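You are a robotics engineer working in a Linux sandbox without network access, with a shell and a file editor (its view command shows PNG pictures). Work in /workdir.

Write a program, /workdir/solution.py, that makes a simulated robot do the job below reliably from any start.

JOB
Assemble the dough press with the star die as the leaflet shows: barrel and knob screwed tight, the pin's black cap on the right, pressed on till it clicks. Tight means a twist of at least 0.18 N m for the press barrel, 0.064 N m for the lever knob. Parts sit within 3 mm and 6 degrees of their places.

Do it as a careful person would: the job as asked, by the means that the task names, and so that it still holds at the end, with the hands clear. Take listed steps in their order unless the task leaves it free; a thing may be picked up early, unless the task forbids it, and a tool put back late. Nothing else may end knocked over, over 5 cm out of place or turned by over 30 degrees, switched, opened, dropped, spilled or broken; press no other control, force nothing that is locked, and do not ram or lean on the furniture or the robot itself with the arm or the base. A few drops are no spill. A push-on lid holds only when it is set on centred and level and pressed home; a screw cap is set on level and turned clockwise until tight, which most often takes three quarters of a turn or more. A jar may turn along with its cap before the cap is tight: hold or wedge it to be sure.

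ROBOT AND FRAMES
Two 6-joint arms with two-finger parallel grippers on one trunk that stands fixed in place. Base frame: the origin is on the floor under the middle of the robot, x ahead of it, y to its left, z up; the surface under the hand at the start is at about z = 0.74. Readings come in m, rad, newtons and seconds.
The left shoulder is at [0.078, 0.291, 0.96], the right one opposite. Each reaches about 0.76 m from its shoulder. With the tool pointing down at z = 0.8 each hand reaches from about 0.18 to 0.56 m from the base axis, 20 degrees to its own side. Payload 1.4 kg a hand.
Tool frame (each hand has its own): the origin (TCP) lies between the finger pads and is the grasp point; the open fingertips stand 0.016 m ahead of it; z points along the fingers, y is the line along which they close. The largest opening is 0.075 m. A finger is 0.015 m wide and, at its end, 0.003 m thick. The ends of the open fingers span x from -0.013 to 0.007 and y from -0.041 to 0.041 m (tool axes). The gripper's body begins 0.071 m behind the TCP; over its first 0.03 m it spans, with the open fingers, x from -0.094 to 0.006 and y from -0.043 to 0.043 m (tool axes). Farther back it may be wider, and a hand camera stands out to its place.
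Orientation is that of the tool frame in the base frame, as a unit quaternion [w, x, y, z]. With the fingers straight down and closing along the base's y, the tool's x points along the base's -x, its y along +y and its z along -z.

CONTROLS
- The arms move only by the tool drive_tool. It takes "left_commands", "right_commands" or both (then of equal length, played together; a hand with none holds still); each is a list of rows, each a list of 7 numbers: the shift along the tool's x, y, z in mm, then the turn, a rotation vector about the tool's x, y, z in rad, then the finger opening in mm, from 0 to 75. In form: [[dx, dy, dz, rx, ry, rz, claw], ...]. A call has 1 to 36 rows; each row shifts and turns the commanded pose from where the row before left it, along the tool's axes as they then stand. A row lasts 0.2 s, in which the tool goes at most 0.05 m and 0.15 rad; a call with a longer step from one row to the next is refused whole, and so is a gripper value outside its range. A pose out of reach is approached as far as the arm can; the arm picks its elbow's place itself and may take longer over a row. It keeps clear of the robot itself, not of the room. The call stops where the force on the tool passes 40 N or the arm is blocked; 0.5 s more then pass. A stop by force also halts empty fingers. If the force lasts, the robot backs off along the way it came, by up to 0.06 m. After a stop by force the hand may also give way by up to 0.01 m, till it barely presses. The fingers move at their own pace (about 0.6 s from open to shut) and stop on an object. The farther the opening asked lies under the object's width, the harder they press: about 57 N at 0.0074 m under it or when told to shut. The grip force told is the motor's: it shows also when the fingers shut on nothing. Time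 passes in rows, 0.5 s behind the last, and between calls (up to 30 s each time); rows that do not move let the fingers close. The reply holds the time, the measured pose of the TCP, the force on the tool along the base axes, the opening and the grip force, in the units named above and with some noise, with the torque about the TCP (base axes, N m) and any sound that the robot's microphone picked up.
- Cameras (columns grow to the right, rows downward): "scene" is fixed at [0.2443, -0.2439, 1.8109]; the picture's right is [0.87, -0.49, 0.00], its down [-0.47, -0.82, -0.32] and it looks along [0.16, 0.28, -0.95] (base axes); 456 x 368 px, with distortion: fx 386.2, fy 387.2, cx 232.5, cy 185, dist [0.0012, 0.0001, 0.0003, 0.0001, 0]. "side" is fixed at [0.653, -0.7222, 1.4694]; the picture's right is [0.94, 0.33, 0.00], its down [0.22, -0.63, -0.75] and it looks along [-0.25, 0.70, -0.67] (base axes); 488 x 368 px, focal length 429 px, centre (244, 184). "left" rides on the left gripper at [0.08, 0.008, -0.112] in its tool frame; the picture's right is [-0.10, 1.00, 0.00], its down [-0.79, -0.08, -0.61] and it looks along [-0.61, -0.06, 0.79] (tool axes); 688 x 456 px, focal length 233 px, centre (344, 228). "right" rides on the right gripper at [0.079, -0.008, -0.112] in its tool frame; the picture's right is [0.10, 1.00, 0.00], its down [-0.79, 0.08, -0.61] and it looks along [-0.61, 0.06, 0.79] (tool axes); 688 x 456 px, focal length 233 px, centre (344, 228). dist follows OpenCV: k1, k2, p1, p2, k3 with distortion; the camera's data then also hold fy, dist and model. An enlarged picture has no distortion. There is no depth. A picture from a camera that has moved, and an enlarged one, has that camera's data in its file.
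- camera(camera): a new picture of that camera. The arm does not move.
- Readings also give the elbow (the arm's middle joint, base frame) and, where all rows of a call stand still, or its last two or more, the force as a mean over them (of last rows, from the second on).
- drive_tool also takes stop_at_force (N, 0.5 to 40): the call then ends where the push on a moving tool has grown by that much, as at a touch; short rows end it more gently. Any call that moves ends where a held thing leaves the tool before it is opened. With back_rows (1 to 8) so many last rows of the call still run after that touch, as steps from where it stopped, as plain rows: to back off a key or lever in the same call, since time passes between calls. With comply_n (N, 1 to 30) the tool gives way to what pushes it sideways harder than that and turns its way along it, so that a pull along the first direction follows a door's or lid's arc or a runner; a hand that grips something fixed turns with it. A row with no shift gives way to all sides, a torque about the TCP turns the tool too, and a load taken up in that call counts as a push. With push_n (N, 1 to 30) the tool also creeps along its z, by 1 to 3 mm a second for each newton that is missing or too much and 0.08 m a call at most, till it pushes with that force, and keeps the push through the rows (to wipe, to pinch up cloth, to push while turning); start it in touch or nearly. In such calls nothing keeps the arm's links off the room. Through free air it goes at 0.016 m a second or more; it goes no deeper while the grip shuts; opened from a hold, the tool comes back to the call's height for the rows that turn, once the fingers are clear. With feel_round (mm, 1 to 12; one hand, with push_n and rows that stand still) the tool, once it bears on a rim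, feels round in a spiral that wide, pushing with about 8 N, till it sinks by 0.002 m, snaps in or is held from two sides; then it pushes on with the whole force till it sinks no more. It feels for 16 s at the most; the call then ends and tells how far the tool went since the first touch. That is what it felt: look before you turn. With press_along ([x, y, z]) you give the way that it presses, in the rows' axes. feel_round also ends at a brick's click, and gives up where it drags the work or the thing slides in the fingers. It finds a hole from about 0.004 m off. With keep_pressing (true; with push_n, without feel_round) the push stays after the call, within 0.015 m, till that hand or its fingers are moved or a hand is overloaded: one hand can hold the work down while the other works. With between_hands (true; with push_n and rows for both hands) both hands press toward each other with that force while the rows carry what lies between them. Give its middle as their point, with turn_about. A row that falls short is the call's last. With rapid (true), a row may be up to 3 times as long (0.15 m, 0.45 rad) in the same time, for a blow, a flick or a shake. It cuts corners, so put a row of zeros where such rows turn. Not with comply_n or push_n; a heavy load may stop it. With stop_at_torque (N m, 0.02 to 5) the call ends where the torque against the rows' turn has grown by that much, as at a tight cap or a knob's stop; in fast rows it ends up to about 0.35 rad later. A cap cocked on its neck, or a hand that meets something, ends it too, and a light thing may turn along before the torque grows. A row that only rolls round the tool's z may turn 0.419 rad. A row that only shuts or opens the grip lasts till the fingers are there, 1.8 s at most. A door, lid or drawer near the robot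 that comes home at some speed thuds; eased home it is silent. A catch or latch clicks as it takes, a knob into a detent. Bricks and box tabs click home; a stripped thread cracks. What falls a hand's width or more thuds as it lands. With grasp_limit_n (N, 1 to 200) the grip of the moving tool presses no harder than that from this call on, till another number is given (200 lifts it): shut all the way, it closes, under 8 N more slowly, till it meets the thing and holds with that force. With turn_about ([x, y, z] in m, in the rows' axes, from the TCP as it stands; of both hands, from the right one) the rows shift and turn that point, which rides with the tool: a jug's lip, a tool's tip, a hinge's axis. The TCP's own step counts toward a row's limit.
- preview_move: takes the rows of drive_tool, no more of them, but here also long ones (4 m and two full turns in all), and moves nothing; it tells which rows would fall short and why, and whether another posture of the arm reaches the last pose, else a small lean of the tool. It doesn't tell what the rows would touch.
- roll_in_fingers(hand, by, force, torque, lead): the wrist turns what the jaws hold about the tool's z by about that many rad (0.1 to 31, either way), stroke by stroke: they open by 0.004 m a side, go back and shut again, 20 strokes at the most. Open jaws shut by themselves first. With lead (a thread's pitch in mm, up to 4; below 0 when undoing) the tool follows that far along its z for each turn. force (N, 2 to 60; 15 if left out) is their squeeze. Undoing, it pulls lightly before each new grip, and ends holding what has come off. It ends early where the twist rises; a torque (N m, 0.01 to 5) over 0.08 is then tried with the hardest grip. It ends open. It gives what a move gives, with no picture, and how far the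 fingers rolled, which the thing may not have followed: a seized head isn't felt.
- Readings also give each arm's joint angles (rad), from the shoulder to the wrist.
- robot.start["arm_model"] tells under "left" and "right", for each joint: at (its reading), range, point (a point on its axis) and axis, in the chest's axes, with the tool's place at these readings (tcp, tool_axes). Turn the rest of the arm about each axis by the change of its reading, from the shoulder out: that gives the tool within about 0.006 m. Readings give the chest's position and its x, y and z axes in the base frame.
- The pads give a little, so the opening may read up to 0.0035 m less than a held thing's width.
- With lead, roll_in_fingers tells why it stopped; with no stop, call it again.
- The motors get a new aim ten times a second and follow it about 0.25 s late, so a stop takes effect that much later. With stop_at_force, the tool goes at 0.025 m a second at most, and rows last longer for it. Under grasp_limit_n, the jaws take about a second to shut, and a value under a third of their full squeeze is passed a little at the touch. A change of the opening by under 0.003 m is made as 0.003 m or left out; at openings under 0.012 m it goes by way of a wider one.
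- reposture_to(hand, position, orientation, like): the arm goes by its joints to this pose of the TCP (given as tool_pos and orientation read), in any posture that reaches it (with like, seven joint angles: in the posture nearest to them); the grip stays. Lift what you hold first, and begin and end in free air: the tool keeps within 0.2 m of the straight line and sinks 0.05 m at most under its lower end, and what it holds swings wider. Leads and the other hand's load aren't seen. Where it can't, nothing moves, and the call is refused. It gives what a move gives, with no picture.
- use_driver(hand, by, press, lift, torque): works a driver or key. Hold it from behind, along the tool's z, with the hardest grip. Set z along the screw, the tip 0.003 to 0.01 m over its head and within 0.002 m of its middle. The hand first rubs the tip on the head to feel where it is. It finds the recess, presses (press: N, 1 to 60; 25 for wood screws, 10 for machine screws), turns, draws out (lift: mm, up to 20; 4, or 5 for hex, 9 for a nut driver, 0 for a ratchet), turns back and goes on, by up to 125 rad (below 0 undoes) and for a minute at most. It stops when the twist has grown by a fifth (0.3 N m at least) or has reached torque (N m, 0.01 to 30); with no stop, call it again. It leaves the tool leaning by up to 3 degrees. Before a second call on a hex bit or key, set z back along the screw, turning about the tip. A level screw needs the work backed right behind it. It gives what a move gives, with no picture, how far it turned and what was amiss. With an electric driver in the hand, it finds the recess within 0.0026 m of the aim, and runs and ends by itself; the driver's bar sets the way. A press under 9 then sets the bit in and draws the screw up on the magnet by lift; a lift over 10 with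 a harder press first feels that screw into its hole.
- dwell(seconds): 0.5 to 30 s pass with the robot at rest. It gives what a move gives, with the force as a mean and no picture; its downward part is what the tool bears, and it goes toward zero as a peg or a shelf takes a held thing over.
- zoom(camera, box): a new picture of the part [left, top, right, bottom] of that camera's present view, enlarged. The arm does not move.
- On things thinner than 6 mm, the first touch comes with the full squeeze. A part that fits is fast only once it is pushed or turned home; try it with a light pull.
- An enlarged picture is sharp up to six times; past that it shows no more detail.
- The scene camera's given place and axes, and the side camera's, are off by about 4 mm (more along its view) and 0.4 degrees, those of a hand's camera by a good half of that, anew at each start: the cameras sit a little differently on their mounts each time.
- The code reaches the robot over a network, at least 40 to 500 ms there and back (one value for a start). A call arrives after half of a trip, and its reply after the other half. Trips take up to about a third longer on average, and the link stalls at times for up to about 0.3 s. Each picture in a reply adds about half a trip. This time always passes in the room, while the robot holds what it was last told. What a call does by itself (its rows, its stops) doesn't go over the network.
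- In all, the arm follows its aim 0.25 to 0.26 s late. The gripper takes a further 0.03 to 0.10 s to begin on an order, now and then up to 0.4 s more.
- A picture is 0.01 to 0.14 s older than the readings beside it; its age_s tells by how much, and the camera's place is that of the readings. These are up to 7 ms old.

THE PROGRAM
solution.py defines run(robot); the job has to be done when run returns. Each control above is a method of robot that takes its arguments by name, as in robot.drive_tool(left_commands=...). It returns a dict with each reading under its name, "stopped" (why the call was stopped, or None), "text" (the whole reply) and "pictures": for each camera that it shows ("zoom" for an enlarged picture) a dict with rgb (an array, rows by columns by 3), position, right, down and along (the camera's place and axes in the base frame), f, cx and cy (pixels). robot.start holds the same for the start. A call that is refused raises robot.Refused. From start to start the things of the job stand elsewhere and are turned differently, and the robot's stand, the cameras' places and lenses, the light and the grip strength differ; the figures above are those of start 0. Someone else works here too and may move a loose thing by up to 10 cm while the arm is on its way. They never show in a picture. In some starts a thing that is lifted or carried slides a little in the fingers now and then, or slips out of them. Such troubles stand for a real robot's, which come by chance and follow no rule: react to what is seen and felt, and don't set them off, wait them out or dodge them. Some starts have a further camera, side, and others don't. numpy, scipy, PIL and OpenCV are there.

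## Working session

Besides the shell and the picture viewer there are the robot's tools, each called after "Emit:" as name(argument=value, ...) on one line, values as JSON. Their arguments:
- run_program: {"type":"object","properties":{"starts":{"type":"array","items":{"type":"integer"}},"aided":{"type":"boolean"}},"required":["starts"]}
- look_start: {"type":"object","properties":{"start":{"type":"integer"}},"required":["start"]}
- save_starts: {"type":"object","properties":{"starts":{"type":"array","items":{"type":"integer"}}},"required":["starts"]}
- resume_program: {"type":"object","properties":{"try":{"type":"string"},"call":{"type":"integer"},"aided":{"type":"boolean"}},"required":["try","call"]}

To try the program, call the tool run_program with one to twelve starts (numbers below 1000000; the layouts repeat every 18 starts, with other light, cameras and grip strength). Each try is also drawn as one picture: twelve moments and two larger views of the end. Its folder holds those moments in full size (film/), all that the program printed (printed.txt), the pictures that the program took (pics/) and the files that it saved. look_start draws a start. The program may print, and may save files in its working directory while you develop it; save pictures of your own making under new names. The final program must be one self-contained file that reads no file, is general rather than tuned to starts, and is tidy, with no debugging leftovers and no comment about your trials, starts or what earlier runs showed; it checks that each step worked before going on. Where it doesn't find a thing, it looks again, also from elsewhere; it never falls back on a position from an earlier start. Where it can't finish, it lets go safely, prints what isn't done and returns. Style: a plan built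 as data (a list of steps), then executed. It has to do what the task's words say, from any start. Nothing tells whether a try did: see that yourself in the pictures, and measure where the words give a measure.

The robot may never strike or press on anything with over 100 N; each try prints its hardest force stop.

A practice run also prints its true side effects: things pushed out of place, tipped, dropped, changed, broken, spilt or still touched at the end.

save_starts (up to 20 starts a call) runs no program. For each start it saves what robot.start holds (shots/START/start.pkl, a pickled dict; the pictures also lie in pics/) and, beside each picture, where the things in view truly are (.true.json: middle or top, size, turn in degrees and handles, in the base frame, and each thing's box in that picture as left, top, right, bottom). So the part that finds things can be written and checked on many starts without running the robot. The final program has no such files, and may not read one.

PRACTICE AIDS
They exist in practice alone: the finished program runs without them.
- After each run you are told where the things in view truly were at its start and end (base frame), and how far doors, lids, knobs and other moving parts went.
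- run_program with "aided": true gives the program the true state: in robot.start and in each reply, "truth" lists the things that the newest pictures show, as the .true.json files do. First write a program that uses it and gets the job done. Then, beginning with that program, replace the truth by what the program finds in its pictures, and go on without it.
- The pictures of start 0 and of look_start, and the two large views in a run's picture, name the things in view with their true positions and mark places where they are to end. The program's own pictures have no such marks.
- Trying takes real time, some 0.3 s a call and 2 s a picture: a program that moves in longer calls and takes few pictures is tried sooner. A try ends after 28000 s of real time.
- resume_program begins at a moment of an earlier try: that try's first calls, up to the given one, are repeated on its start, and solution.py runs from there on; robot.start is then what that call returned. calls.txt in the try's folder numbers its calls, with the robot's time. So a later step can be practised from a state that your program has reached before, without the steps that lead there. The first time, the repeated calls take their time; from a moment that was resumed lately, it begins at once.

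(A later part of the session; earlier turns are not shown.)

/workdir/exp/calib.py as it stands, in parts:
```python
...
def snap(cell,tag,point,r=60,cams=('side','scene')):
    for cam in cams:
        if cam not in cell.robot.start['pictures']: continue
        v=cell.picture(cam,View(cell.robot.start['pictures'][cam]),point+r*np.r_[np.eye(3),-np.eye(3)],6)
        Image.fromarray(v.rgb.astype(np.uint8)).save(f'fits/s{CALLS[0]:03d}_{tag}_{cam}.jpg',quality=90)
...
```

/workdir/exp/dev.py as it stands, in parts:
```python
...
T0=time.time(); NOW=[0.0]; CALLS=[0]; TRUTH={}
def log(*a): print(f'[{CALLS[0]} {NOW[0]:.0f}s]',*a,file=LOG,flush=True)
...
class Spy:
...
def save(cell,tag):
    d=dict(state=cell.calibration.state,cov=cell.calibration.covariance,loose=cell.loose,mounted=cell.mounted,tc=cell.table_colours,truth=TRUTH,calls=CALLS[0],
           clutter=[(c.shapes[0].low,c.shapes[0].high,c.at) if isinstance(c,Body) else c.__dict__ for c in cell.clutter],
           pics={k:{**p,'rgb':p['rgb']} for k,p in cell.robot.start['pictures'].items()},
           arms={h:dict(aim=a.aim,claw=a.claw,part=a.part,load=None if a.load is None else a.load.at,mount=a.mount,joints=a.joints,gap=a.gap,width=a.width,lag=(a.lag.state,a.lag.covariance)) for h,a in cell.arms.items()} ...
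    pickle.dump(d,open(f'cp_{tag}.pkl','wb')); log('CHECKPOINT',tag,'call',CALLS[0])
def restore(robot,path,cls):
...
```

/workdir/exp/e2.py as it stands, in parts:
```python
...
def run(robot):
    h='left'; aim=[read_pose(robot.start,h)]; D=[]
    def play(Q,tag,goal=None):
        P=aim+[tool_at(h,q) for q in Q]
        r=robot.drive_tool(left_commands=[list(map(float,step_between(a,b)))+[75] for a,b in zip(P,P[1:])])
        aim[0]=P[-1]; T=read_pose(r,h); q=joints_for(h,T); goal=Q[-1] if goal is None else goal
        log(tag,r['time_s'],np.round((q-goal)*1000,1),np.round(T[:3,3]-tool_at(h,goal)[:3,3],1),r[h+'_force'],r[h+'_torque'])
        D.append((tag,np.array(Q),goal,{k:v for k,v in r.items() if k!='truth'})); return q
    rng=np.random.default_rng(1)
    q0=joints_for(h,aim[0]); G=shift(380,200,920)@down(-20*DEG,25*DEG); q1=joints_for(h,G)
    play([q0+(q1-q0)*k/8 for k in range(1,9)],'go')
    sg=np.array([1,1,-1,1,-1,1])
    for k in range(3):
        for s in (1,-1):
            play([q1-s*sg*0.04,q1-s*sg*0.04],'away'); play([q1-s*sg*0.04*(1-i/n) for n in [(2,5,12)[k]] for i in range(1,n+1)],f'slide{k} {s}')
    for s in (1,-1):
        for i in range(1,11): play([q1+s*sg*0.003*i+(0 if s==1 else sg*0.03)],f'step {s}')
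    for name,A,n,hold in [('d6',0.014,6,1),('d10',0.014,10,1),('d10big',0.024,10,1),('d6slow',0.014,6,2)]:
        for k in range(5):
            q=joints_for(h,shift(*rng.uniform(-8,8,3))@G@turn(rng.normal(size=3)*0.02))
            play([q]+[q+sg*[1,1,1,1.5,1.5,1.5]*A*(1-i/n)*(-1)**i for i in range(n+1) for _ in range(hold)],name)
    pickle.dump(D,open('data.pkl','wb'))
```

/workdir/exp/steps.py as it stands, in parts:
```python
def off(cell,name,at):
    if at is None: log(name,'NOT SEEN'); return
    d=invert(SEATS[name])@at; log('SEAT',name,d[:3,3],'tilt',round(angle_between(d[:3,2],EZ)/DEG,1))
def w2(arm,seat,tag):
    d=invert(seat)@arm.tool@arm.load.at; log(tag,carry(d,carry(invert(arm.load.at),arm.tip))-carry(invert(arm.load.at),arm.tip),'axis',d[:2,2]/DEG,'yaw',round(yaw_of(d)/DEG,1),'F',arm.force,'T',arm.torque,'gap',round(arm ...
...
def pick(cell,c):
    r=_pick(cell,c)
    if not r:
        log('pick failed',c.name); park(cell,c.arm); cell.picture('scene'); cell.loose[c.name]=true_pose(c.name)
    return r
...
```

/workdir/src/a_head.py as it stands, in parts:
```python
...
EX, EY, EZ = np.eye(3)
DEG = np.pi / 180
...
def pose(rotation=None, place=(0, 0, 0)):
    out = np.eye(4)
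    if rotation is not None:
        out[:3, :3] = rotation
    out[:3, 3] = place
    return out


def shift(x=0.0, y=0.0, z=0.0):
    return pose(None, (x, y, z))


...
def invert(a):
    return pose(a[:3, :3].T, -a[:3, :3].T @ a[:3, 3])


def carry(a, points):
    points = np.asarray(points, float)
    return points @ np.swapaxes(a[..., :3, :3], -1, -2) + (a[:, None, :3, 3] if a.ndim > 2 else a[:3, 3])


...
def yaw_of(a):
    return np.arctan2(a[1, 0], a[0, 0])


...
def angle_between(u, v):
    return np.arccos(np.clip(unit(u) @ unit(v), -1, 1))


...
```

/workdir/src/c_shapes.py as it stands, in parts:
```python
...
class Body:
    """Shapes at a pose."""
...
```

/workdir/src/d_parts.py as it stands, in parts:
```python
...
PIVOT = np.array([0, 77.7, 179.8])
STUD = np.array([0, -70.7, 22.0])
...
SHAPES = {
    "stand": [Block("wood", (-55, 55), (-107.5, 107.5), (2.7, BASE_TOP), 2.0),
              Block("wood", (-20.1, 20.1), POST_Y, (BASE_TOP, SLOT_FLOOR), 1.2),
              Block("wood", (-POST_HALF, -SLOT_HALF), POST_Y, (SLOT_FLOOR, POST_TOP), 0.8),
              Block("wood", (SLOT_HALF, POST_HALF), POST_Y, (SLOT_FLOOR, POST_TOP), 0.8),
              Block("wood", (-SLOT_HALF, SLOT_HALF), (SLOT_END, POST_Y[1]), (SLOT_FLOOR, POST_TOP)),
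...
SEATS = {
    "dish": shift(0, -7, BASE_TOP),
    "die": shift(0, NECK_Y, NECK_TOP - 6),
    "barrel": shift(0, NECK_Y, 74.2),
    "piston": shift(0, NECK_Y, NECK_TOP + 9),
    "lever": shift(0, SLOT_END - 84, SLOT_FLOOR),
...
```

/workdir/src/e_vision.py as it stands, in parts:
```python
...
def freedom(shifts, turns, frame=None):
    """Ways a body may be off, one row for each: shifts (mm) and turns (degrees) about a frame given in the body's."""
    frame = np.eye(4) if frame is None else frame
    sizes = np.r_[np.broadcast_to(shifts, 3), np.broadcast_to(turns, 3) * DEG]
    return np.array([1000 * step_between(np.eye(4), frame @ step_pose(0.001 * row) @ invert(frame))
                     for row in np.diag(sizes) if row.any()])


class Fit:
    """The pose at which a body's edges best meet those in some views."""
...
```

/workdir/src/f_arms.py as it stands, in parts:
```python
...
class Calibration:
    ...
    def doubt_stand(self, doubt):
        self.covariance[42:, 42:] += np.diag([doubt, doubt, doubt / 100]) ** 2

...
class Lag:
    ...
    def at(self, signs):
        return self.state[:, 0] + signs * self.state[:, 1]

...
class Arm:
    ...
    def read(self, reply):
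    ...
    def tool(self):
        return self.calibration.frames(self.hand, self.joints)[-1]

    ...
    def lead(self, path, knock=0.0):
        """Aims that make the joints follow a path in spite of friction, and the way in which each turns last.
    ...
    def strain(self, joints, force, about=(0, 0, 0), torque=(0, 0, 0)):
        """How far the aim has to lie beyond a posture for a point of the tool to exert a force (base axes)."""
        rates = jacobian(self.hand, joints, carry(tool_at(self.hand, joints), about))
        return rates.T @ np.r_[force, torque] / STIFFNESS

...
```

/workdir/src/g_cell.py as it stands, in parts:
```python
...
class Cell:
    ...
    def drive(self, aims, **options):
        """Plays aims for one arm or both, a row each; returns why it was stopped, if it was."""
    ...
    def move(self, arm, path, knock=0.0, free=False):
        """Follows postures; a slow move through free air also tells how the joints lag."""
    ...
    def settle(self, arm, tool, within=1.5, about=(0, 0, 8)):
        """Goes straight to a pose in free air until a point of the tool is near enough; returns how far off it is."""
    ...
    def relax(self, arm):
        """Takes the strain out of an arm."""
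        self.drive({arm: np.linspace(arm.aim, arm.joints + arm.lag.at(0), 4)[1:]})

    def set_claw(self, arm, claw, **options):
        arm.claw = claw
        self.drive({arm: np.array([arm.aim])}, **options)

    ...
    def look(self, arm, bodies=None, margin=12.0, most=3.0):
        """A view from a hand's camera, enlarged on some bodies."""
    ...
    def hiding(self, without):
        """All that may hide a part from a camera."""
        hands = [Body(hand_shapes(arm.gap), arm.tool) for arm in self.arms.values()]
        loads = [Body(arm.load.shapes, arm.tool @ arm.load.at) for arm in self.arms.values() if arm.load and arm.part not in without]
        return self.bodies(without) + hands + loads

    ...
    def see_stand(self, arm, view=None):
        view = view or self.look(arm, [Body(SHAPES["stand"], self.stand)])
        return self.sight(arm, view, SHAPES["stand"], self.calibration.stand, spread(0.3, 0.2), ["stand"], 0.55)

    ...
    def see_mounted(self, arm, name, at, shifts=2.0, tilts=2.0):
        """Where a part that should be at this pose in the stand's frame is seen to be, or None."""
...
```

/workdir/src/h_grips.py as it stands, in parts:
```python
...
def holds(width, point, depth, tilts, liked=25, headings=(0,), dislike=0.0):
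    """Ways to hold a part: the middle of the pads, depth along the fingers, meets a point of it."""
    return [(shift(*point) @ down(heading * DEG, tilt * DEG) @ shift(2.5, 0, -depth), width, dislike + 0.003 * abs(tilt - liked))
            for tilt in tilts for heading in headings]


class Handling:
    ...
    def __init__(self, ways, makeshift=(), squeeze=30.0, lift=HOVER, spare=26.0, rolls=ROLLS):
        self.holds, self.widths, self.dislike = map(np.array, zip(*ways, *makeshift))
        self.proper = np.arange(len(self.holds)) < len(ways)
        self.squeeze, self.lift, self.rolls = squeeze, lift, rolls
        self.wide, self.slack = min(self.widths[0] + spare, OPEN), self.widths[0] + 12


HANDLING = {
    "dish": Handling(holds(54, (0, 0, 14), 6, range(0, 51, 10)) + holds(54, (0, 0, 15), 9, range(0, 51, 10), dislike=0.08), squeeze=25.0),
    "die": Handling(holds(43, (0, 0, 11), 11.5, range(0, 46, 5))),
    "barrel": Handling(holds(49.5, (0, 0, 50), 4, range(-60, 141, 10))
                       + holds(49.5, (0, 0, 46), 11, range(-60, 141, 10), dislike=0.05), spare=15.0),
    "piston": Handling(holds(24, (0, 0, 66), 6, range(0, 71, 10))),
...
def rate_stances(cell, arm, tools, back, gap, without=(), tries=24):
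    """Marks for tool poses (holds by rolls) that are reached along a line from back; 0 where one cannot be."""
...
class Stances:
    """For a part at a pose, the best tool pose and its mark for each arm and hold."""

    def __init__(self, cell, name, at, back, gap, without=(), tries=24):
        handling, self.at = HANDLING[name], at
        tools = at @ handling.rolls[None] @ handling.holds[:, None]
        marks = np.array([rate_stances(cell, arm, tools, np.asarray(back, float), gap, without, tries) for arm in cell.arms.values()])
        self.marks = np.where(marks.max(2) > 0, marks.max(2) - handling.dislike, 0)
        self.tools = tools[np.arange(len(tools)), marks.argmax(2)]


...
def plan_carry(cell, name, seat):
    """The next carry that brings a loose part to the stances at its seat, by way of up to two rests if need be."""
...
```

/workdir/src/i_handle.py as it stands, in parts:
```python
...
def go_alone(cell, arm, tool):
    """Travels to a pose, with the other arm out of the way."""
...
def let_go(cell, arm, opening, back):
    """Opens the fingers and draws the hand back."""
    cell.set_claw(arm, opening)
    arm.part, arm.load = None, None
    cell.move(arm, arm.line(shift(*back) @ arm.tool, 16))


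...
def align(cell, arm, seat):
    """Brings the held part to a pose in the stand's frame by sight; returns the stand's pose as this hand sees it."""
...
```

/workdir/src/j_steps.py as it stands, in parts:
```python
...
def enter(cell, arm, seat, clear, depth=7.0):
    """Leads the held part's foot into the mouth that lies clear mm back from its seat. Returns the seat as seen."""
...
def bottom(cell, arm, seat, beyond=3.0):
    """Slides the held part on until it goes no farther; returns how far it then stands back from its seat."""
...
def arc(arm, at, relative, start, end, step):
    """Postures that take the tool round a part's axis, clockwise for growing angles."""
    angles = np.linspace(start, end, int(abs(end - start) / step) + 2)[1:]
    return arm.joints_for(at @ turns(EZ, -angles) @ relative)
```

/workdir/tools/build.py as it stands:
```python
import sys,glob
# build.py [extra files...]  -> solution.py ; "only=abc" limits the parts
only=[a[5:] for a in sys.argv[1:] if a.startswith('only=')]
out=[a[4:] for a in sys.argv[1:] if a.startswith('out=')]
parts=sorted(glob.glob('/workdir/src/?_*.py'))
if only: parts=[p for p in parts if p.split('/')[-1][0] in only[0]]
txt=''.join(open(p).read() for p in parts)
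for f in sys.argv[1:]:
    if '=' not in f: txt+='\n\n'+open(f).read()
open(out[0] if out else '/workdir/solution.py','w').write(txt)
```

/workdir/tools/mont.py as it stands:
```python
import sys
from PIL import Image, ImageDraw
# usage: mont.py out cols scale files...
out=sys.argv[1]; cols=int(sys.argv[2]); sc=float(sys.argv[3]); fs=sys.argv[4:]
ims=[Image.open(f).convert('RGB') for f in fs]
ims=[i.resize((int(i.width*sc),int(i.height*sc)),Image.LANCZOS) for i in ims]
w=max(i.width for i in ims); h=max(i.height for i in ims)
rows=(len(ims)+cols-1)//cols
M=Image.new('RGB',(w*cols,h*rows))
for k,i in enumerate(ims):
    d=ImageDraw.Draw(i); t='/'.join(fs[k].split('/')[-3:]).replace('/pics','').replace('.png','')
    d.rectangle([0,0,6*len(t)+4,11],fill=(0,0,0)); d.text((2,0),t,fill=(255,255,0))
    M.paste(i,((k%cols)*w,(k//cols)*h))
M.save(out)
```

View /workdir/view/m.png

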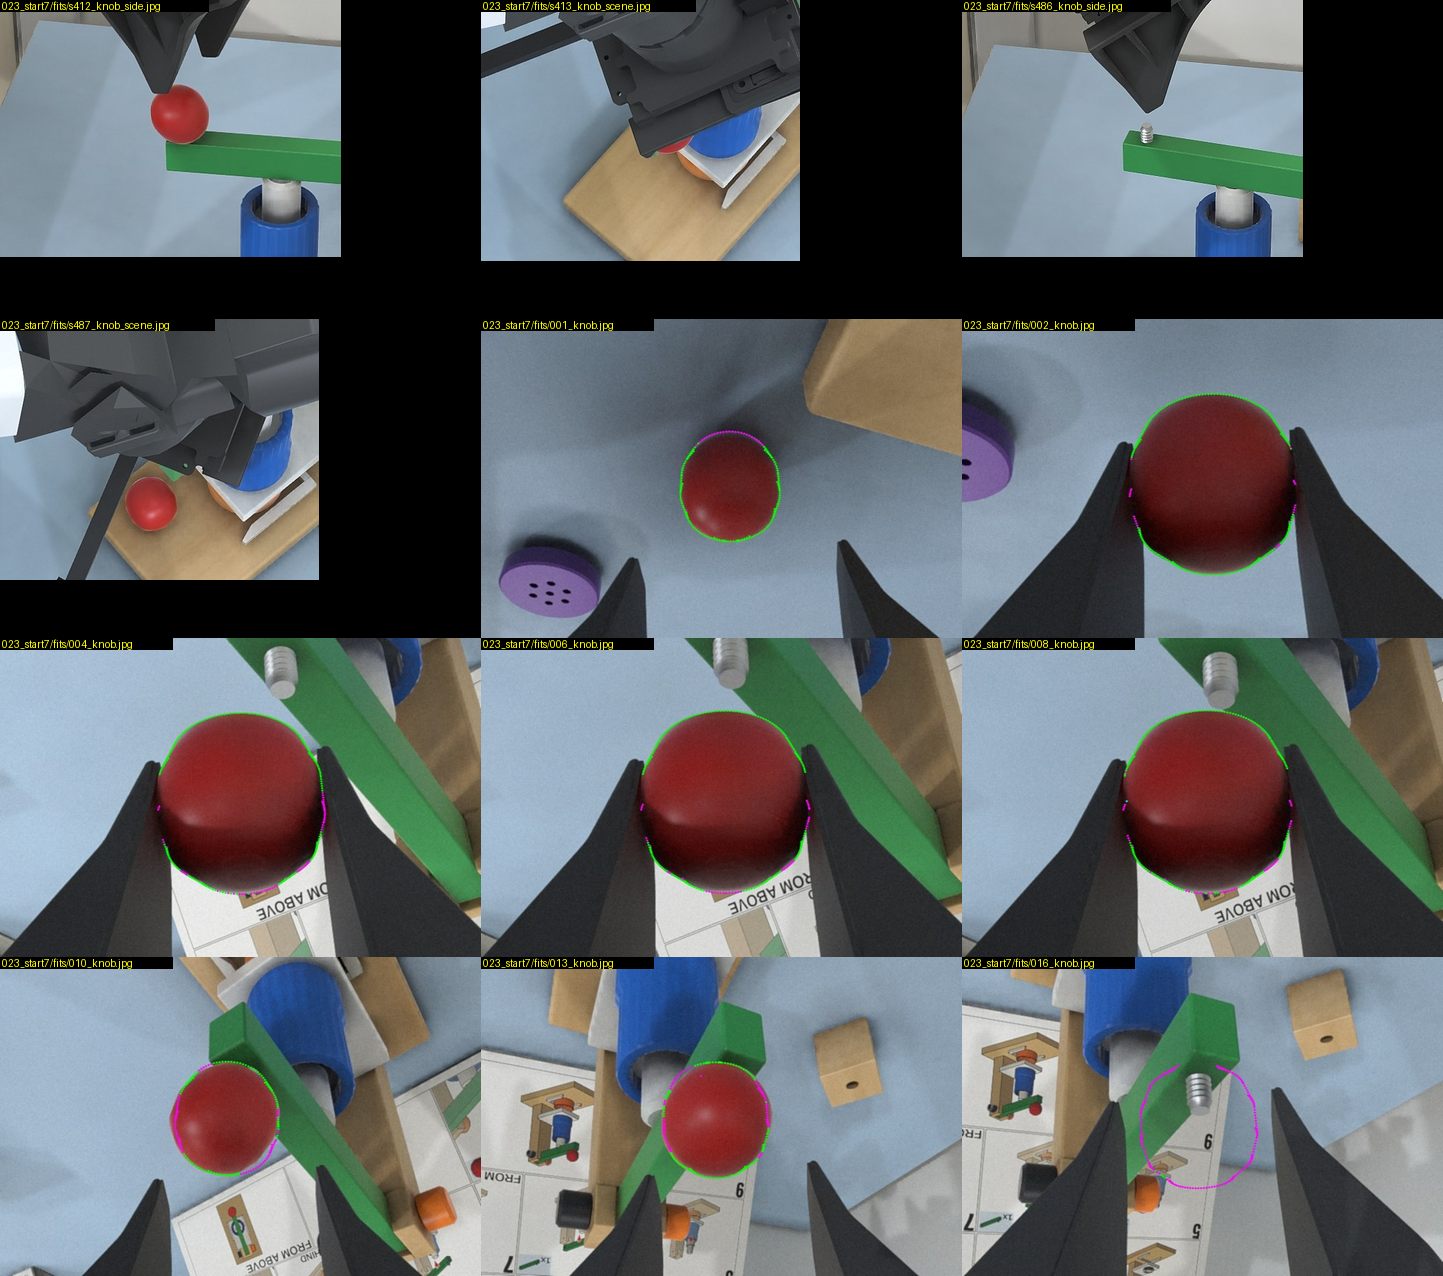

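```bash
cd /workdir; python3 - <<'E'
import re
p='src/h_grips.py'; s=open(p).read()
s=s.replace('''    def __init__(self, cell, name, at, back, gap, without=(), tries=24):
        handling, self.at = HANDLING[name], at
        tools = at @ handling.rolls[None] @ handling.holds[:, None]
        marks = np.array([rate_stances(cell, arm, tools, np.asarray(back, float), gap, without, tries) for arm in cell.arms.values()])
''','''    def __init__(self, cell, name, at, back, gap, without=(), tries=24, sweep=0):
        handling, self.at = HANDLING[name], at
        tools = at @ handling.rolls[None] @ handling.holds[:, None]
        marks = np.array([rate_stances(cell, arm, tools, np.asarray(back, float), gap, without, tries) for arm in cell.arms.values()])
        marks = np.min([np.roll(marks, -i, 2) for i in range(sweep + 1)], 0)
''')
open(p,'w').write(s)
E
cat > exp/e10.py <<'E'
def see_lever(cell,arm):
    stand=cell.see_stand(arm); at=cell.mounted['lever']; body=Body(SHAPES['lever'],stand@at)
    view=cell.look(arm,[body],10)
    fit=Fit([view],body,freedom((0.5,0.7,0.5),(0.7,0.5,2),invert(at)@shift(*PIVOT)),cell.hiding(['lever']))
    if fit.good: cell.mounted['lever']=invert(stand)@fit.at
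    log('stud',carry(cell.mounted['lever'],STUD)-SEATS['knob'][:3,3],fit.good)
    return stand,shift(*carry(cell.mounted['lever'],STUD))
def run(robot):
    robot=Spy(robot); cell=restore(robot,'/workdir/runs/022_start7/cp_cap.pkl',Cell)
    cell.mounted['cap']=SEATS['cap']; name='knob'; H=HANDLING[name]; seat=SEATS[name]@shift(z=4)
    st=Stances(cell,name,cell.stand@seat,30*EZ,H.slack,[name],sweep=8); c=plan_carry(cell,name,st); log(c.arm.hand,c.mark,c.rest,angle_between(c.hold[:3,2],-EZ)/DEG)
    assert pick(cell,c); arm=c.arm; go_alone(cell,arm,shift(z=30)@c.end); save(cell,'knobheld')
    s,seat=see_lever(cell,arm); align(cell,arm,seat@shift(z=20)); s,seat=see_lever(cell,arm)
    found=enter(cell,arm,seat@shift(z=4),6.7,4); log('bottom',bottom(cell,arm,found)); w2(arm,found,'in')
    snap(cell,'knob',carry(cell.stand@SEATS['knob'],[0,0,10]),50); log(TRUTH['lever knob'],TRUTH['press lever']['centre'],TRUTH['press lever']['yaw'])
    cell.relax(arm); w2(arm,found,'relaxed'); save(cell,'knobon')
    span=120*DEG; at=pose(None,carry(arm.tool,arm.tip)); rel=invert(at)@arm.tool; z=5
    for k in range(9):
        if k:
            s,seat=see_lever(cell,arm)
            m=cell.see_mounted(arm,name,seat@shift(z=z),(2,2,2),0.5)
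            if m is None: log('lost'); return
            log('knob',(invert(seat)@m)[:3,3],'stand',s[:2,3],round(yaw_of(s)/DEG,1))
            z=(invert(seat)@m)[2,3]; at=pose(None,carry(s@seat,[0,0,z]))
            cell.settle(arm,at@rel); cell.set_claw(arm,0,grasp_limit_n=20)
        def state(tag):
            d=invert(at)@arm.tool@invert(rel); log(tag,'ang',round(-yaw_of(d)/DEG,1),'pos',d[:3,3],'tilt',d[:2,2]/DEG,'F',arm.force,'T',arm.torque,'gap',round(arm.gap,1))
        state('closed'); ab=carry(invert(rel),[0,0,0]); F=-4*EZ
        n=3; stop=None
        for i in range(n):
            path=arc(arm,at,rel,span*i/n,span*(i+1)/n,0.06)
            aims,_=arm.lead(path); aims=aims+[arm.strain(q,F,ab) for q in np.r_[[arm.joints],path]]
            if i==0: cell.drive({arm:np.linspace(arm.aim,aims[0],4)[1:]}); state('pressed')
            stop=cell.drive({arm:aims[1:]},stop_at_torque=0.15); state(f'turn {i}')
            if stop: break
        if stop:
            save(cell,'tight'); base=arm.joints
            for T in (0,0.1,0.2,0.3,0.4,0.5,0.7,1.0):
                st=arm.strain(base,F,ab,-T*EZ); cell.drive({arm:np.r_[np.linspace(arm.aim,base+st+arm.lag.at(0),4)[1:],[base+st+arm.lag.at(0)]*3]}); state(f'T {T}')
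            break
        cell.relax(arm); state('relaxed'); cell.set_claw(arm,H.slack); arm.part=arm.load=None; cell.calibration.doubt_stand(3)
        ang=-yaw_of(invert(at)@arm.tool@invert(rel))
        cell.move(arm,arc(arm,at,rel,ang,0,0.12),free=True)
        snap(cell,'knob',carry(cell.stand@SEATS['knob'],[0,0,10]),50,('side',)); log(TRUTH['lever knob'])
        save(cell,f's{k}')
    cell.relax(arm); let_go(cell,arm,H.slack,30*EZ)
    s,seat=see_lever(cell,arm); m=cell.see_mounted(arm,name,seat@shift(z=z),(2,2,2),0.5); off(cell,name,m); log('stand',s[:2,3],round(yaw_of(s)/DEG,1))
    snap(cell,'knob',carry(cell.stand@SEATS['knob'],[0,0,10]),50); log(TRUTH['lever knob'],TRUTH['press lever']); save(cell,'end')
    log('real',time.time()-T0)
E
python3 tools/build.py exp/dev.py exp/calib.py exp/steps.py exp/e10.py
```

```text
(no output)
```

Emit:
resume_program(try="022_start7", call=381, aided=true)

```text
start 7: the program ran to its end; ended at 782 s after 164 calls; force stops 0; side effects: none; picture: runs/024_start7/film.png
truly, at the start (base frame, m): press stand middle [0.496, 0.088, 0.837], turned -88.0 degrees; catch dish middle [0.326, 0.316, 0.751], turned -92.0 degrees; star die middle [0.31, -0.022, 0.747], turned 122.0 degrees; press piston middle [0.44, -0.127, 0.777], turned 175.0 degrees; press lever middle [0.445, 0.376, 0.756], turned 55.0 degrees; pivot pin middle [0.544, 0.265, 0.78], turned 51.0 degrees; press barrel middle [0.528, -0.046, 0.775], turned 87.0 degrees; pin cap middle [0.443, -0.027, 0.749], turned -164.0 degrees; lever knob middle [0.382, -0.013, 0.757], turned 116.0 degrees; salt dough tub middle [0.358, -0.33, 0.771], turned -78.0 degrees; brown carton left bottom flap middle [0.323, -0.515, 0.748], turned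 to 0.0 degrees (shut 90.0, open 0.0); brown carton front bottom flap middle [0.319, -0.545, 0.742], turned to 0.0 degrees (shut 90.0, open 0.0); brown carton left wall middle [0.403, -0.515, 0.748], turned to 2.0 degrees (shut 90.0, open 0.0); play colour box middle [0.483, -0.325, 0.765], turned -97.0 degrees; brown carton left top flap middle [0.483, -0.515, 0.748], turned to 0.0 degrees (shut 90.0, open 0.0); pin block middle [0.544, 0.265, 0.762], turned -129.0 degrees
truly, at the end (base frame, m): press stand middle [0.495, 0.085, 0.837], turned -87.0 degrees; catch dish middle [0.488, 0.085, 0.771], turned -113.0 degrees; press piston middle [0.488, 0.084, 0.87], turned -163.0 degrees; press lever middle [0.501, 0.083, 0.924], turned -85.0 degrees; pivot pin middle [0.573, 0.091, 0.919], turned -176.0 degrees; press barrel middle [0.488, 0.084, 0.85], turned 105.0 degrees; pin cap middle [0.575, 0.059, 0.919], turned -177.0 degrees; lever knob middle [0.432, 0.076, 0.951], turned -145.0 degrees; salt dough tub middle [0.358, -0.33, 0.771], turned -78.0 degrees; noodle die middle [0.328, -0.1, 0.747], turned 90.0 degrees; pin block middle [0.544, 0.265, 0.762], turned -129.0 degrees; brown carton left bottom flap middle [0.323, -0.515, 0.748], turned to 0.0 degrees (shut 90.0, open 0.0); brown carton front bottom flap middle [0.319, -0.545, 0.742], turned to 0.0 degrees (shut 90.0, open 0.0); play colour box middle [0.483, -0.325, 0.765], turned -97.0 degrees; brown carton left wall middle [0.403, -0.515, 0.748], turned to 2.0 degrees (shut 90.0, open 0.0); dough press leaflet middle [0.759, 0.044, 0.873], turned -83.0 degrees
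truly, parts that move: brown carton left bottom flap turns from 90 (shut) to 0 (open) degrees: 0 at the start, 0 to 0 on the way, 0 at the end; brown carton front bottom flap turns from 90 (shut) to 0 (open) degrees: 0 at the start, 0 to 0 on the way, 0 at the end; brown carton left wall turns from 90 (shut) to 0 (open) degrees: 2 at the start, 2 to 2 on the way, 2 at the end; brown carton left top flap turns from 90 (shut) to 0 (open) degrees: 0 at the start, 0 to 0 on the way, 0 at the end
```

```bash
cd /workdir; cut -c1-200 runs/024_start7/log.txt | grep -v "fit 0\|closed\|pressed\|CHECK\|settle" | sed "s/'name': 'lever knob', //; s/'size': .0.034, 0.034, 0.034., //"; python3 tools/mont.py view/m.png 4 0.7 runs/024_start7/fits/s*side.jpg
```

```text
[381 542s] left 0.7046653692655439 None 40.000000000000014
[395 570s] stud [-4.34  0.9  -1.83] True
[403 574s] stud [-5.01  1.21 -2.04] True
[406 578s]   slide-target [0.85 0.83 1.69] axis [ 0.15 -0.  ] yaw -61.2 F [-0.2 -0.9  1.7] T [ 0.03 -0.02 -0.01] gap 33.1
[407 580s]   slide-target [1.74 0.9  8.11] axis [-0.56 -0.81] yaw -61.3 F [ 1.6 -1.7  2.7] T [0.02 0.02 0.02] gap 33.1
[407 580s] bottom 5.105925844720385
[407 580s] in [1.74 0.9  5.11] axis [-0.56 -0.81] yaw -61.3 F [ 1.6 -1.7  2.7] T [0.02 0.02 0.02] gap 33.1
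[409 580s] {'centre': [0.43, 0.084, 0.957], 'yaw': -149.0, 'tilt': 3, 'foot_top_z': [0.939, 0.975]} [0.501, 0.087, 0.925] -89.0
[410 582s] relaxed [2.34 0.67 6.8 ] axis [-0.55 -0.81] yaw -61.4 F [-1.4  1.2 -1.3] T [-0.04 -0.02  0.  ] gap 33.1
[412 586s] turn 0 ang 39.6 pos [-2.29  2.18 -2.33] tilt [ 0.3 -0.5] F [ 1.6 -1.3  2.5] T [ 0.02 -0.01  0.02] gap 33.1
[413 589s] turn 1 ang 79.6 pos [-1.23  2.16 -4.97] tilt [ 1.11 -0.97] F [-1.2  0.1  1.1] T [-0.02 -0.07  0.07] gap 33.1
[414 592s] turn 2 ang 119.7 pos [-1.08  2.44 -5.23] tilt [ 0.39 -1.18] F [-3.  0.  0.] T [-0.04 -0.1   0.  ] gap 33.1
[415 593s] relaxed ang 119.9 pos [-1.16  1.7  -4.32] tilt [ 0.21 -1.08] F [-0.6  0.  -0.5] T [ 0.    0.04 -0.03] gap 33.1
[418 599s] {'centre': [0.431, 0.087, 0.954], 'yaw': 92.0, 'tilt': 0, 'foot_top_z': [0.937, 0.971]}
[420 599s] stud [-6.35  1.76 -2.09] True
[422 599s] knob [-0.93  2.04  6.4 ] stand [494.94  83.62] -87.1
[426 608s] turn 0 ang 40.1 pos [-2.27  1.06 -0.48] tilt [ 0.16 -0.52] F [-0.2 -1.4  5.3] T [-0.04 -0.05  0.04] gap 33.1
[427 611s] turn 1 ang 79.9 pos [-1.46  2.63 -0.76] tilt [ 0.45 -1.1 ] F [-2.1  0.2  2.9] T [ 0.02 -0.15  0.02] gap 33.1
[428 614s] turn 2 ang 119.5 pos [ 0.64  2.36 -0.23] tilt [-0.55 -1.14] F [-1.5  0.1  2. ] T [ 0.   -0.14  0.03] gap 33.1
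[429 616s] relaxed ang 119.6 pos [0.76 1.91 0.58] tilt [-0.63 -0.99] F [-0.9  0.2  0.4] T [ 0.03 -0.06  0.01] gap 33.1
[432 621s] {'centre': [0.431, 0.085, 0.954], 'yaw': -28.0, 'tilt': 0, 'foot_top_z': [0.936, 0.971]}
[434 621s] stud [-4.1   1.43 -1.66] True
[436 621s] knob [-1.29  2.32  5.91] stand [495.67  84.51] -87.1
[441 630s] turn 0 ang 39.6 pos [-0.8   1.2  -1.62] tilt [-0.4  -0.37] F [ 0.1 -0.6  3.6] T [ 0.   -0.04  0.04] gap 33.1
[442 634s] turn 1 ang 79.9 pos [-1.12  1.14 -1.73] tilt [ 0.01 -0.79] F [-0.5 -0.3  2.7] T [ 0.03 -0.1   0.01] gap 33.1
[443 637s] turn 2 ang 119.8 pos [ 0.31  2.26 -1.49] tilt [-0.79 -0.81] F [-1.3 -0.2  2. ] T [ 0.01 -0.11  0.07] gap 33.1
[444 638s] relaxed ang 119.9 pos [ 0.29  1.08 -0.06] tilt [-0.86 -0.31] F [3.3 0.1 1.3] T [ 0.04 -0.01 -0.02] gap 33.1
[447 643s] {'centre': [0.431, 0.084, 0.953], 'yaw': -147.0, 'tilt': 0, 'foot_top_z': [0.936, 0.97]}
[449 643s] stud [-3.44  1.48 -2.01] True
[451 643s] knob [-1.01  2.3   5.49] stand [495.35  83.38] -87.1
[458 656s] turn 0 ang 39.8 pos [-1.56  1.56 -0.98] tilt [-0.25 -0.93] F [ 2.4 -0.4  4.4] T [0.   0.04 0.07] gap 33.1
[459 659s] turn 1 ang 79.7 pos [-1.08  2.85 -1.29] tilt [-0.44 -0.98] F [-1.1  1.3  2.7] T [ 0.01 -0.07  0.04] gap 33.1
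[460 662s] turn 2 ang 120.0 pos [ 0.51  2.42 -1.01] tilt [-0.98 -0.67] F [-1.9  1.6  2.7] T [ 0.02 -0.16  0.02] gap 33.1
[461 663s] relaxed ang 120.5 pos [-0.36  0.77  0.21] tilt [-1.25 -0.53] F [ 1.9 -0.3  1. ] T [ 0.01  0.02 -0.01] gap 33.1
[464 668s] {'centre': [0.431, 0.083, 0.953], 'yaw': 93.0, 'tilt': 0, 'foot_top_z': [0.936, 0.97]}
[466 668s] stud [-2.21  1.42 -2.01] True
[468 668s] knob [-1.12  2.37  4.98] stand [494.92  84.01] -87.0
[472 677s] turn 0 ang 39.8 pos [-1.02  1.92 -0.86] tilt [-0.11 -1.03] F [ 1.5 -1.9  3.6] T [ 0.01 -0.09  0.06] gap 33.1
[473 680s] turn 1 ang 79.6 pos [-0.6   3.23 -1.05] tilt [-0.42 -1.11] F [-1.9  0.9  2.8] T [ 0.06 -0.12  0.07] gap 33.1
[474 683s] turn 2 ang 120.3 pos [ 1.35  2.5  -0.28] tilt [-1.22 -1.13] F [-2.2  1.   2.6] T [ 0.   -0.21  0.03] gap 33.1
[475 685s] relaxed ang 120.4 pos [1.18 1.65 0.53] tilt [-1.34 -0.98] F [-0.1 -0.1  1.5] T [-0.02  0.02  0.01] gap 33.1
[478 690s] {'centre': [0.432, 0.082, 0.952], 'yaw': -28.0, 'tilt': 0, 'foot_top_z': [0.935, 0.969]}
[480 690s] stud [-1.35  2.05 -1.57] True
[482 690s] knob [-1.24  1.91  4.1 ] stand [495.44  83.35] -87.0
[487 700s] turn 0 ang 39.9 pos [-2.55  2.25 -2.14] tilt [ 0.05 -0.9 ] F [ 1.4 -1.8  3.1] T [ 0.02 -0.1   0.03] gap 33.1
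[488 703s] turn 1 ang 80.0 pos [-2.24  3.25 -2.38] tilt [-0.03 -1.35] F [-1.6  0.4  2.5] T [ 0.   -0.15  0.04] gap 33.1
[489 706s] turn 2 ang 119.8 pos [-0.03  3.77 -2.4 ] tilt [-1.06 -1.06] F [-3.2  0.6  1.4] T [ 0.03 -0.17  0.04] gap 33.1
[490 708s] relaxed ang 120.0 pos [-0.01  2.91 -1.55] tilt [-1.47 -0.91] F [ 0.1 -0.3  0.5] T [ 0.   -0.02 -0.02] gap 33.1
[493 713s] {'centre': [0.432, 0.081, 0.952], 'yaw': -148.0, 'tilt': 0, 'foot_top_z': [0.935, 0.969]}
[495 713s] stud [-0.07  1.62 -2.25] True
[497 713s] knob [-1.03  2.17  4.34] stand [495.32  83.64] -87.0
[501 721s] turn 0 ang 39.6 pos [-0.74 -0.19 -1.11] tilt [-0.57 -0.54] F [ 1.8 -0.6  3.4] T [-0.09  0.02  0.04] gap 33.1
[502 724s] turn 1 ang 79.8 pos [-0.61  0.85 -1.6 ] tilt [-0.33 -0.92] F [-2.5  1.   2.3] T [ 0.04 -0.11  0.05] gap 33.1
[503 727s] turn 2 ang 119.7 pos [ 0.05  1.59 -1.66] tilt [-1.11 -0.77] F [-3.2  0.9  1.9] T [ 0.   -0.09  0.05] gap 33.1
[504 728s] relaxed ang 119.8 pos [-0.33  0.34 -0.54] tilt [-1.26 -0.63] F [-0.4  0.1  0.3] T [0.01 0.01 0.01] gap 33.1
[507 734s] {'centre': [0.431, 0.079, 0.952], 'yaw': 93.0, 'tilt': 0, 'foot_top_z': [0.934, 0.969]}
[509 734s] stud [ 1.46  1.35 -2.06] True
[511 734s] knob [-1.1   2.24  3.75] stand [495.07  83.48] -87.0
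[515 742s] turn 0 ang 39.8 pos [-1.35  1.7  -1.95] tilt [-0.13 -0.91] F [ 2.4 -1.2  2.5] T [ 0.04 -0.01  0.03] gap 33.1
[516 745s] turn 1 ang 79.9 pos [-1.28  3.03 -2.76] tilt [-0.38 -1.45] F [-1.4 -0.6  1.5] T [ 0.01 -0.14  0.05] gap 33.1
[517 748s] turn 2 ang 119.5 pos [ 0.87  2.68 -2.34] tilt [-1.07 -1.33] F [-3.1  0.8  2.7] T [ 0.01 -0.1   0.  ] gap 33.1
[518 749s] relaxed ang 119.7 pos [ 0.43  1.1  -1.6 ] tilt [-1.34 -1.11] F [1.8 0.5 1.1] T [-0.03  0.03  0.02] gap 33.1
[521 755s] {'centre': [0.432, 0.078, 0.951], 'yaw': -27.0, 'tilt': 0, 'foot_top_z': [0.934, 0.968]}
[523 755s] stud [ 2.61  1.3  -2.11] True
[525 755s] knob [-1.04  2.35  3.34] stand [495.16  83.71] -87.0
[530 764s] turn 0 ang 39.7 pos [-1.41  0.28 -1.38] tilt [-0.42 -0.76] F [ 1.2 -0.2  4.6] T [-0.03  0.01  0.03] gap 33.1
[531 767s] turn 1 ang 79.5 pos [-1.21  1.46 -1.92] tilt [-0.32 -0.83] F [-2.4  0.9  2.6] T [-0.04 -0.14  0.03] gap 33.1
[532 770s] turn 2 ang 119.4 pos [ 0.35  1.83 -1.73] tilt [-0.81 -0.9 ] F [-1.9  0.1  2.9] T [ 0.01 -0.12  0.04] gap 33.1
[533 772s] relaxed ang 119.5 pos [-0.11  0.2  -0.71] tilt [-1.   -0.82] F [-0.3  0.4  0.2] T [ 0.03 -0.03  0.  ] gap 33.1
[536 777s] {'centre': [0.432, 0.076, 0.951], 'yaw': -145.0, 'tilt': 0, 'foot_top_z': [0.934, 0.968]}
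[541 780s] stud [ 4.64  1.02 -1.82] True
[543 780s] SEAT knob [3.65 3.47 0.4 ] tilt 0.3
[543 780s] stand [495.33  83.9 ] -87.0
[545 780s] {'centre': [0.432, 0.076, 0.951], 'yaw': -145.0, 'tilt': 0, 'foot_top_z': [0.934, 0.968]} {'name': 'press lever', 'centre': [0.501, 0.08
[545 780s] real 526.8699023723602
```

View /workdir/view/m.png

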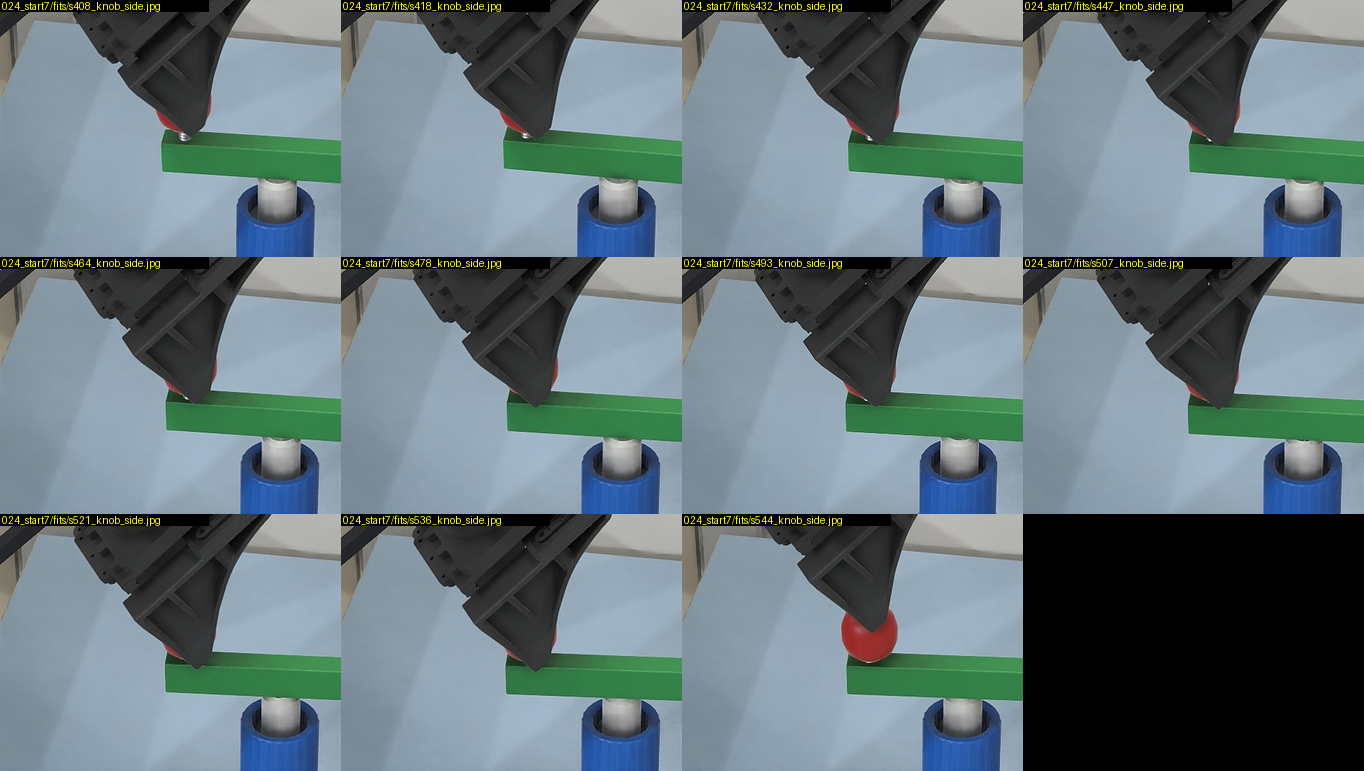

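```bash
cd /workdir; grep CHECK runs/024_start7/log.txt | tail -2; python3 - <<'E'
s=open('exp/e10.py').read()
a=s.index("    cell.mounted['cap']=SEATS"); b=s.index("    for k in range(9):")
s=s[:a]+'''    name='knob'; H=HANDLING[name]; arm=cell.arms['left']; span=120*DEG; z=3
    at=pose(None,carry(cell.stand@cell.mounted['lever'],STUD+[0,0,5])); rel=invert(at)@shift(z=1)@arm.tool
    log(rel)
'''+s[b:].replace("range(9)","range(1,9)")
s=s.replace("022_start7/cp_cap","024_start7/cp_s8")
s=s.replace("z=(invert(seat)@m)[2,3]; at=pose(None,carry(s@seat,[0,0,z]))","z=(invert(seat)@m)[2,3]; at=pose(None,carry(s@m,[0,0,0]))\n            if k==1: rel=invert(at)@shift(z=3)@arm.tool")
open('exp/e11.py','w').write(s)
E
python3 tools/build.py exp/dev.py exp/calib.py exp/steps.py exp/e11.py
```

```text
[536 777s] CHECKPOINT s8 call 536
[545 780s] CHECKPOINT end call 545
```

Emit:
resume_program(try="024_start7", call=536, aided=true)

```text
start 7: the program ran to its end; ended at 953 s after 122 calls; force stops 0; side effects: none; picture: runs/025_start7/film.png
truly, at the start (base frame, m): press stand middle [0.496, 0.088, 0.837], turned -88.0 degrees; catch dish middle [0.326, 0.316, 0.751], turned -92.0 degrees; star die middle [0.31, -0.022, 0.747], turned 122.0 degrees; press piston middle [0.44, -0.127, 0.777], turned 175.0 degrees; press lever middle [0.445, 0.376, 0.756], turned 55.0 degrees; pivot pin middle [0.544, 0.265, 0.78], turned 51.0 degrees; press barrel middle [0.528, -0.046, 0.775], turned 87.0 degrees; pin cap middle [0.443, -0.027, 0.749], turned -164.0 degrees; lever knob middle [0.382, -0.013, 0.757], turned 116.0 degrees; salt dough tub middle [0.358, -0.33, 0.771], turned -78.0 degrees; brown carton left bottom flap middle [0.323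, -0.515, 0.748], turned to 0.0 degrees (shut 90.0, open 0.0); brown carton front bottom flap middle [0.319, -0.545, 0.742], turned to 0.0 degrees (shut 90.0, open 0.0); brown carton left wall middle [0.403, -0.515, 0.748], turned to 2.0 degrees (shut 90.0, open 0.0); play colour box middle [0.483, -0.325, 0.765], turned -97.0 degrees; brown carton left top flap middle [0.483, -0.515, 0.748], turned to 0.0 degrees (shut 90.0, open 0.0); pin block middle [0.544, 0.265, 0.762], turned -129.0 degrees
truly, at the end (base frame, m): press stand middle [0.496, 0.085, 0.837], turned -87.0 degrees; catch dish middle [0.488, 0.085, 0.771], turned -113.0 degrees; press piston middle [0.489, 0.084, 0.87], turned -162.0 degrees; press lever middle [0.502, 0.082, 0.924], turned -85.0 degrees; pivot pin middle [0.573, 0.091, 0.919], turned -176.0 degrees; press barrel middle [0.488, 0.084, 0.85], turned 105.0 degrees; pin cap middle [0.575, 0.059, 0.919], turned -176.0 degrees; lever knob middle [0.432, 0.076, 0.947], turned -27.0 degrees; salt dough tub middle [0.358, -0.33, 0.771], turned -78.0 degrees; noodle die middle [0.328, -0.1, 0.747], turned 90.0 degrees; pin block middle [0.544, 0.265, 0.762], turned -129.0 degrees; brown carton left bottom flap middle [0.323, -0.515, 0.748], turned to 0.0 degrees (shut 90.0, open 0.0); brown carton front bottom flap middle [0.319, -0.545, 0.742], turned to 0.0 degrees (shut 90.0, open 0.0); play colour box middle [0.483, -0.325, 0.765], turned -97.0 degrees; brown carton left wall middle [0.403, -0.515, 0.748], turned to 2.0 degrees (shut 90.0, open 0.0); dough press leaflet middle [0.759, 0.044, 0.873], turned -83.0 degrees
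truly, parts that move: brown carton left bottom flap turns from 90 (shut) to 0 (open) degrees: 0 at the start, 0 to 0 on the way, 0 at the end; brown carton front bottom flap turns from 90 (shut) to 0 (open) degrees: 0 at the start, 0 to 0 on the way, 0 at the end; brown carton left wall turns from 90 (shut) to 0 (open) degrees: 2 at the start, 2 to 2 on the way, 2 at the end; brown carton left top flap turns from 90 (shut) to 0 (open) degrees: 0 at the start, 0 to 0 on the way, 0 at the end
```

```bash
cd /workdir; cut -c1-200 runs/025_start7/log.txt | grep -v "fit 0\|closed\|pressed\|settle\|relaxed" | sed "s/'name': 'lever knob', //; s/'size': .0.034, 0.034, 0.034., //"| tail -52; python3 tools/mont.py view/m.png 4 0.7 runs/025_start7/fits/s*side.jpg
```

```text
[559 810s] turn 1 ang 80.3 pos [-2.68  0.26 -1.05] tilt [-0.3 -1. ] F [-4.1  0.5  3. ] T [ 0.01 -0.12  0.02] gap 33.1
[560 813s] turn 2 ang 120.2 pos [-3.03  0.27 -1.08] tilt [-0.58 -0.73] F [-4.4  0.3  3.2] T [ 0.04 -0.18  0.04] gap 33.1
[564 820s] {'centre': [0.432, 0.076, 0.95], 'yaw': -26.0, 'tilt': 0, 'foot_top_z': [0.933, 0.967]}
[564 820s] CHECKPOINT s2 call 564
[566 820s] stud [ 5.16  1.16 -1.64] True
[568 820s] knob [-1.32  2.89  1.49] stand [494.66  84.  ] -87.2
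[573 829s] turn 0 ang 40.0 pos [-2.22  1.19 -2.09] tilt [-0.06 -0.79] F [ 0.8 -0.4  2.4] T [ 0.02 -0.02  0.01] gap 33.1
[574 832s] turn 1 ang 80.1 pos [-2.82  1.51 -2.26] tilt [-0.07 -1.07] F [-0.9  0.   2.2] T [ 0.03 -0.14  0.03] gap 33.1
[575 835s] turn 2 ang 120.2 pos [-2.41  1.81 -2.23] tilt [-0.1  -1.09] F [-4.1  0.   1.9] T [ 0.   -0.25  0.03] gap 33.1
[579 842s] {'centre': [0.432, 0.077, 0.949], 'yaw': -147.0, 'tilt': 0, 'foot_top_z': [0.932, 0.967]}
[579 842s] CHECKPOINT s3 call 579
[581 842s] stud [ 4.44  1.09 -1.64] True
[583 842s] knob [-1.46  2.79  1.35] stand [495.46  83.63] -87.0
[587 850s] turn 0 ang 40.1 pos [-1.7  -1.1   2.23] tilt [-0.73 -0.32] F [ 0.1 -0.2  4.1] T [0.03 0.03 0.  ] gap 32.8
[588 853s] turn 1 ang 80.5 pos [-2.79 -1.24  1.84] tilt [-0.6  -0.34] F [-2.3  0.7  3. ] T [ 0.03 -0.1   0.04] gap 32.8
[589 856s] turn 2 ang 120.5 pos [-3.13 -0.75  2.49] tilt [-0.46 -0.47] F [-3.1  0.1  3.9] T [ 0.02 -0.17 -0.03] gap 32.8
[593 863s] {'centre': [0.432, 0.075, 0.949], 'yaw': 94.0, 'tilt': 0, 'foot_top_z': [0.932, 0.966]}
[593 863s] CHECKPOINT s4 call 593
[595 863s] stud [ 5.89  1.03 -1.64] True
[597 863s] knob [-1.48  3.03  0.86] stand [495.1   83.52] -87.1
[601 871s] turn 0 ang 39.7 pos [-0.82 -0.01 -2.03] tilt [-0.36 -0.77] F [ 1.6 -0.9  3.5] T [0.01 0.03 0.01] gap 33.1
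[602 874s] turn 1 ang 80.3 pos [-2.24  0.19 -2.24] tilt [-0.17 -0.73] F [-1.5  1.3  2.3] T [ 0.02 -0.14  0.03] gap 33.1
[603 877s] turn 2 ang 120.1 pos [-2.64  0.51 -1.7 ] tilt [-0.51 -0.95] F [-0.7 -0.1  3.9] T [ 0.04 -0.13 -0.01] gap 33.1
[607 884s] {'centre': [0.432, 0.076, 0.949], 'yaw': -27.0, 'tilt': 0, 'foot_top_z': [0.931, 0.966]}
[607 884s] CHECKPOINT s5 call 607
[609 884s] stud [ 5.39  0.97 -1.34] True
[611 884s] knob [-1.33  2.7   0.43] stand [495.53  83.64] -87.1
[615 892s] turn 0 ang 39.8 pos [-2.81  1.15 -2.65] tilt [ 0.3  -0.99] F [ 1.  -1.9  3.2] T [ 0.02 -0.09  0.04] gap 33.1
[616 895s] turn 1 ang 79.8 pos [-3.79  2.46 -3.33] tilt [ 0.04 -1.  ] F [-1.3  0.2  2.3] T [-0.03 -0.06  0.04] gap 33.1
[617 899s] turn 2 ang 120.1 pos [-3.12  2.66 -3.03] tilt [ 0.06 -1.32] F [-3.6  0.5  0.8] T [ 0.   -0.15  0.05] gap 33.1
[621 906s] {'centre': [0.432, 0.076, 0.948], 'yaw': -147.0, 'tilt': 0, 'foot_top_z': [0.931, 0.965]}
[621 906s] CHECKPOINT s6 call 621
[623 906s] stud [ 4.76  0.95 -1.3 ] True
[625 906s] knob [-1.44  2.86 -0.04] stand [495.77  83.75] -87.0
[629 914s] turn 0 ang 40.1 pos [-1.62 -0.54 -0.44] tilt [-0.13 -0.49] F [0.  0.1 3.2] T [ 0.02 -0.05  0.05] gap 33.1
[630 918s] turn 1 ang 80.4 pos [-2.95  0.26 -0.35] tilt [ 0.09 -0.82] F [-1.1  0.3  4.3] T [ 0.03 -0.12 -0.04] gap 33.1
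[631 920s] turn 2 ang 120.1 pos [-3.17  0.72 -0.54] tilt [-0.44 -0.89] F [-2.6  0.2  2.2] T [ 0.06 -0.14  0.04] gap 33.1
[635 927s] {'centre': [0.432, 0.075, 0.948], 'yaw': 94.0, 'tilt': 0, 'foot_top_z': [0.931, 0.965]}
[635 927s] CHECKPOINT s7 call 635
[637 927s] stud [ 5.62  0.93 -1.57] True
[639 927s] knob [-1.45  3.11 -0.6 ] stand [495.3   83.56] -87.1
[643 936s] turn 0 ang 39.7 pos [-1.89  0.45 -1.21] tilt [-0.35 -0.88] F [ 1.4 -1.2  3.4] T [0.02 0.05 0.05] gap 33.1
[644 939s] turn 1 ang 80.2 pos [-2.34  0.63 -1.42] tilt [-0.33 -1.04] F [-3.2  0.9  2. ] T [ 0.06 -0.18  0.02] gap 33.1
[645 942s] turn 2 ang 120.3 pos [-3.05  1.18 -1.31] tilt [-0.29 -0.88] F [-4.1  0.   2.7] T [ 0.02 -0.22 -0.03] gap 33.1
[649 949s] {'centre': [0.432, 0.076, 0.947], 'yaw': -27.0, 'tilt': 0, 'foot_top_z': [0.93, 0.965]}
[649 949s] CHECKPOINT s8 call 649
[654 952s] stud [ 5.32  0.83 -1.48] True
[656 952s] SEAT knob [ 4.14  3.38 -2.9 ] tilt 0.3
[656 952s] stand [495.61  84.23] -87.0
[658 952s] {'centre': [0.432, 0.076, 0.947], 'yaw': -27.0, 'tilt': 0, 'foot_top_z': [0.93, 0.965]} {'name': 'press lever', 'centre': [0.502, 0.082,
[658 952s] CHECKPOINT end call 658
[658 952s] real 756.3378446102142
```

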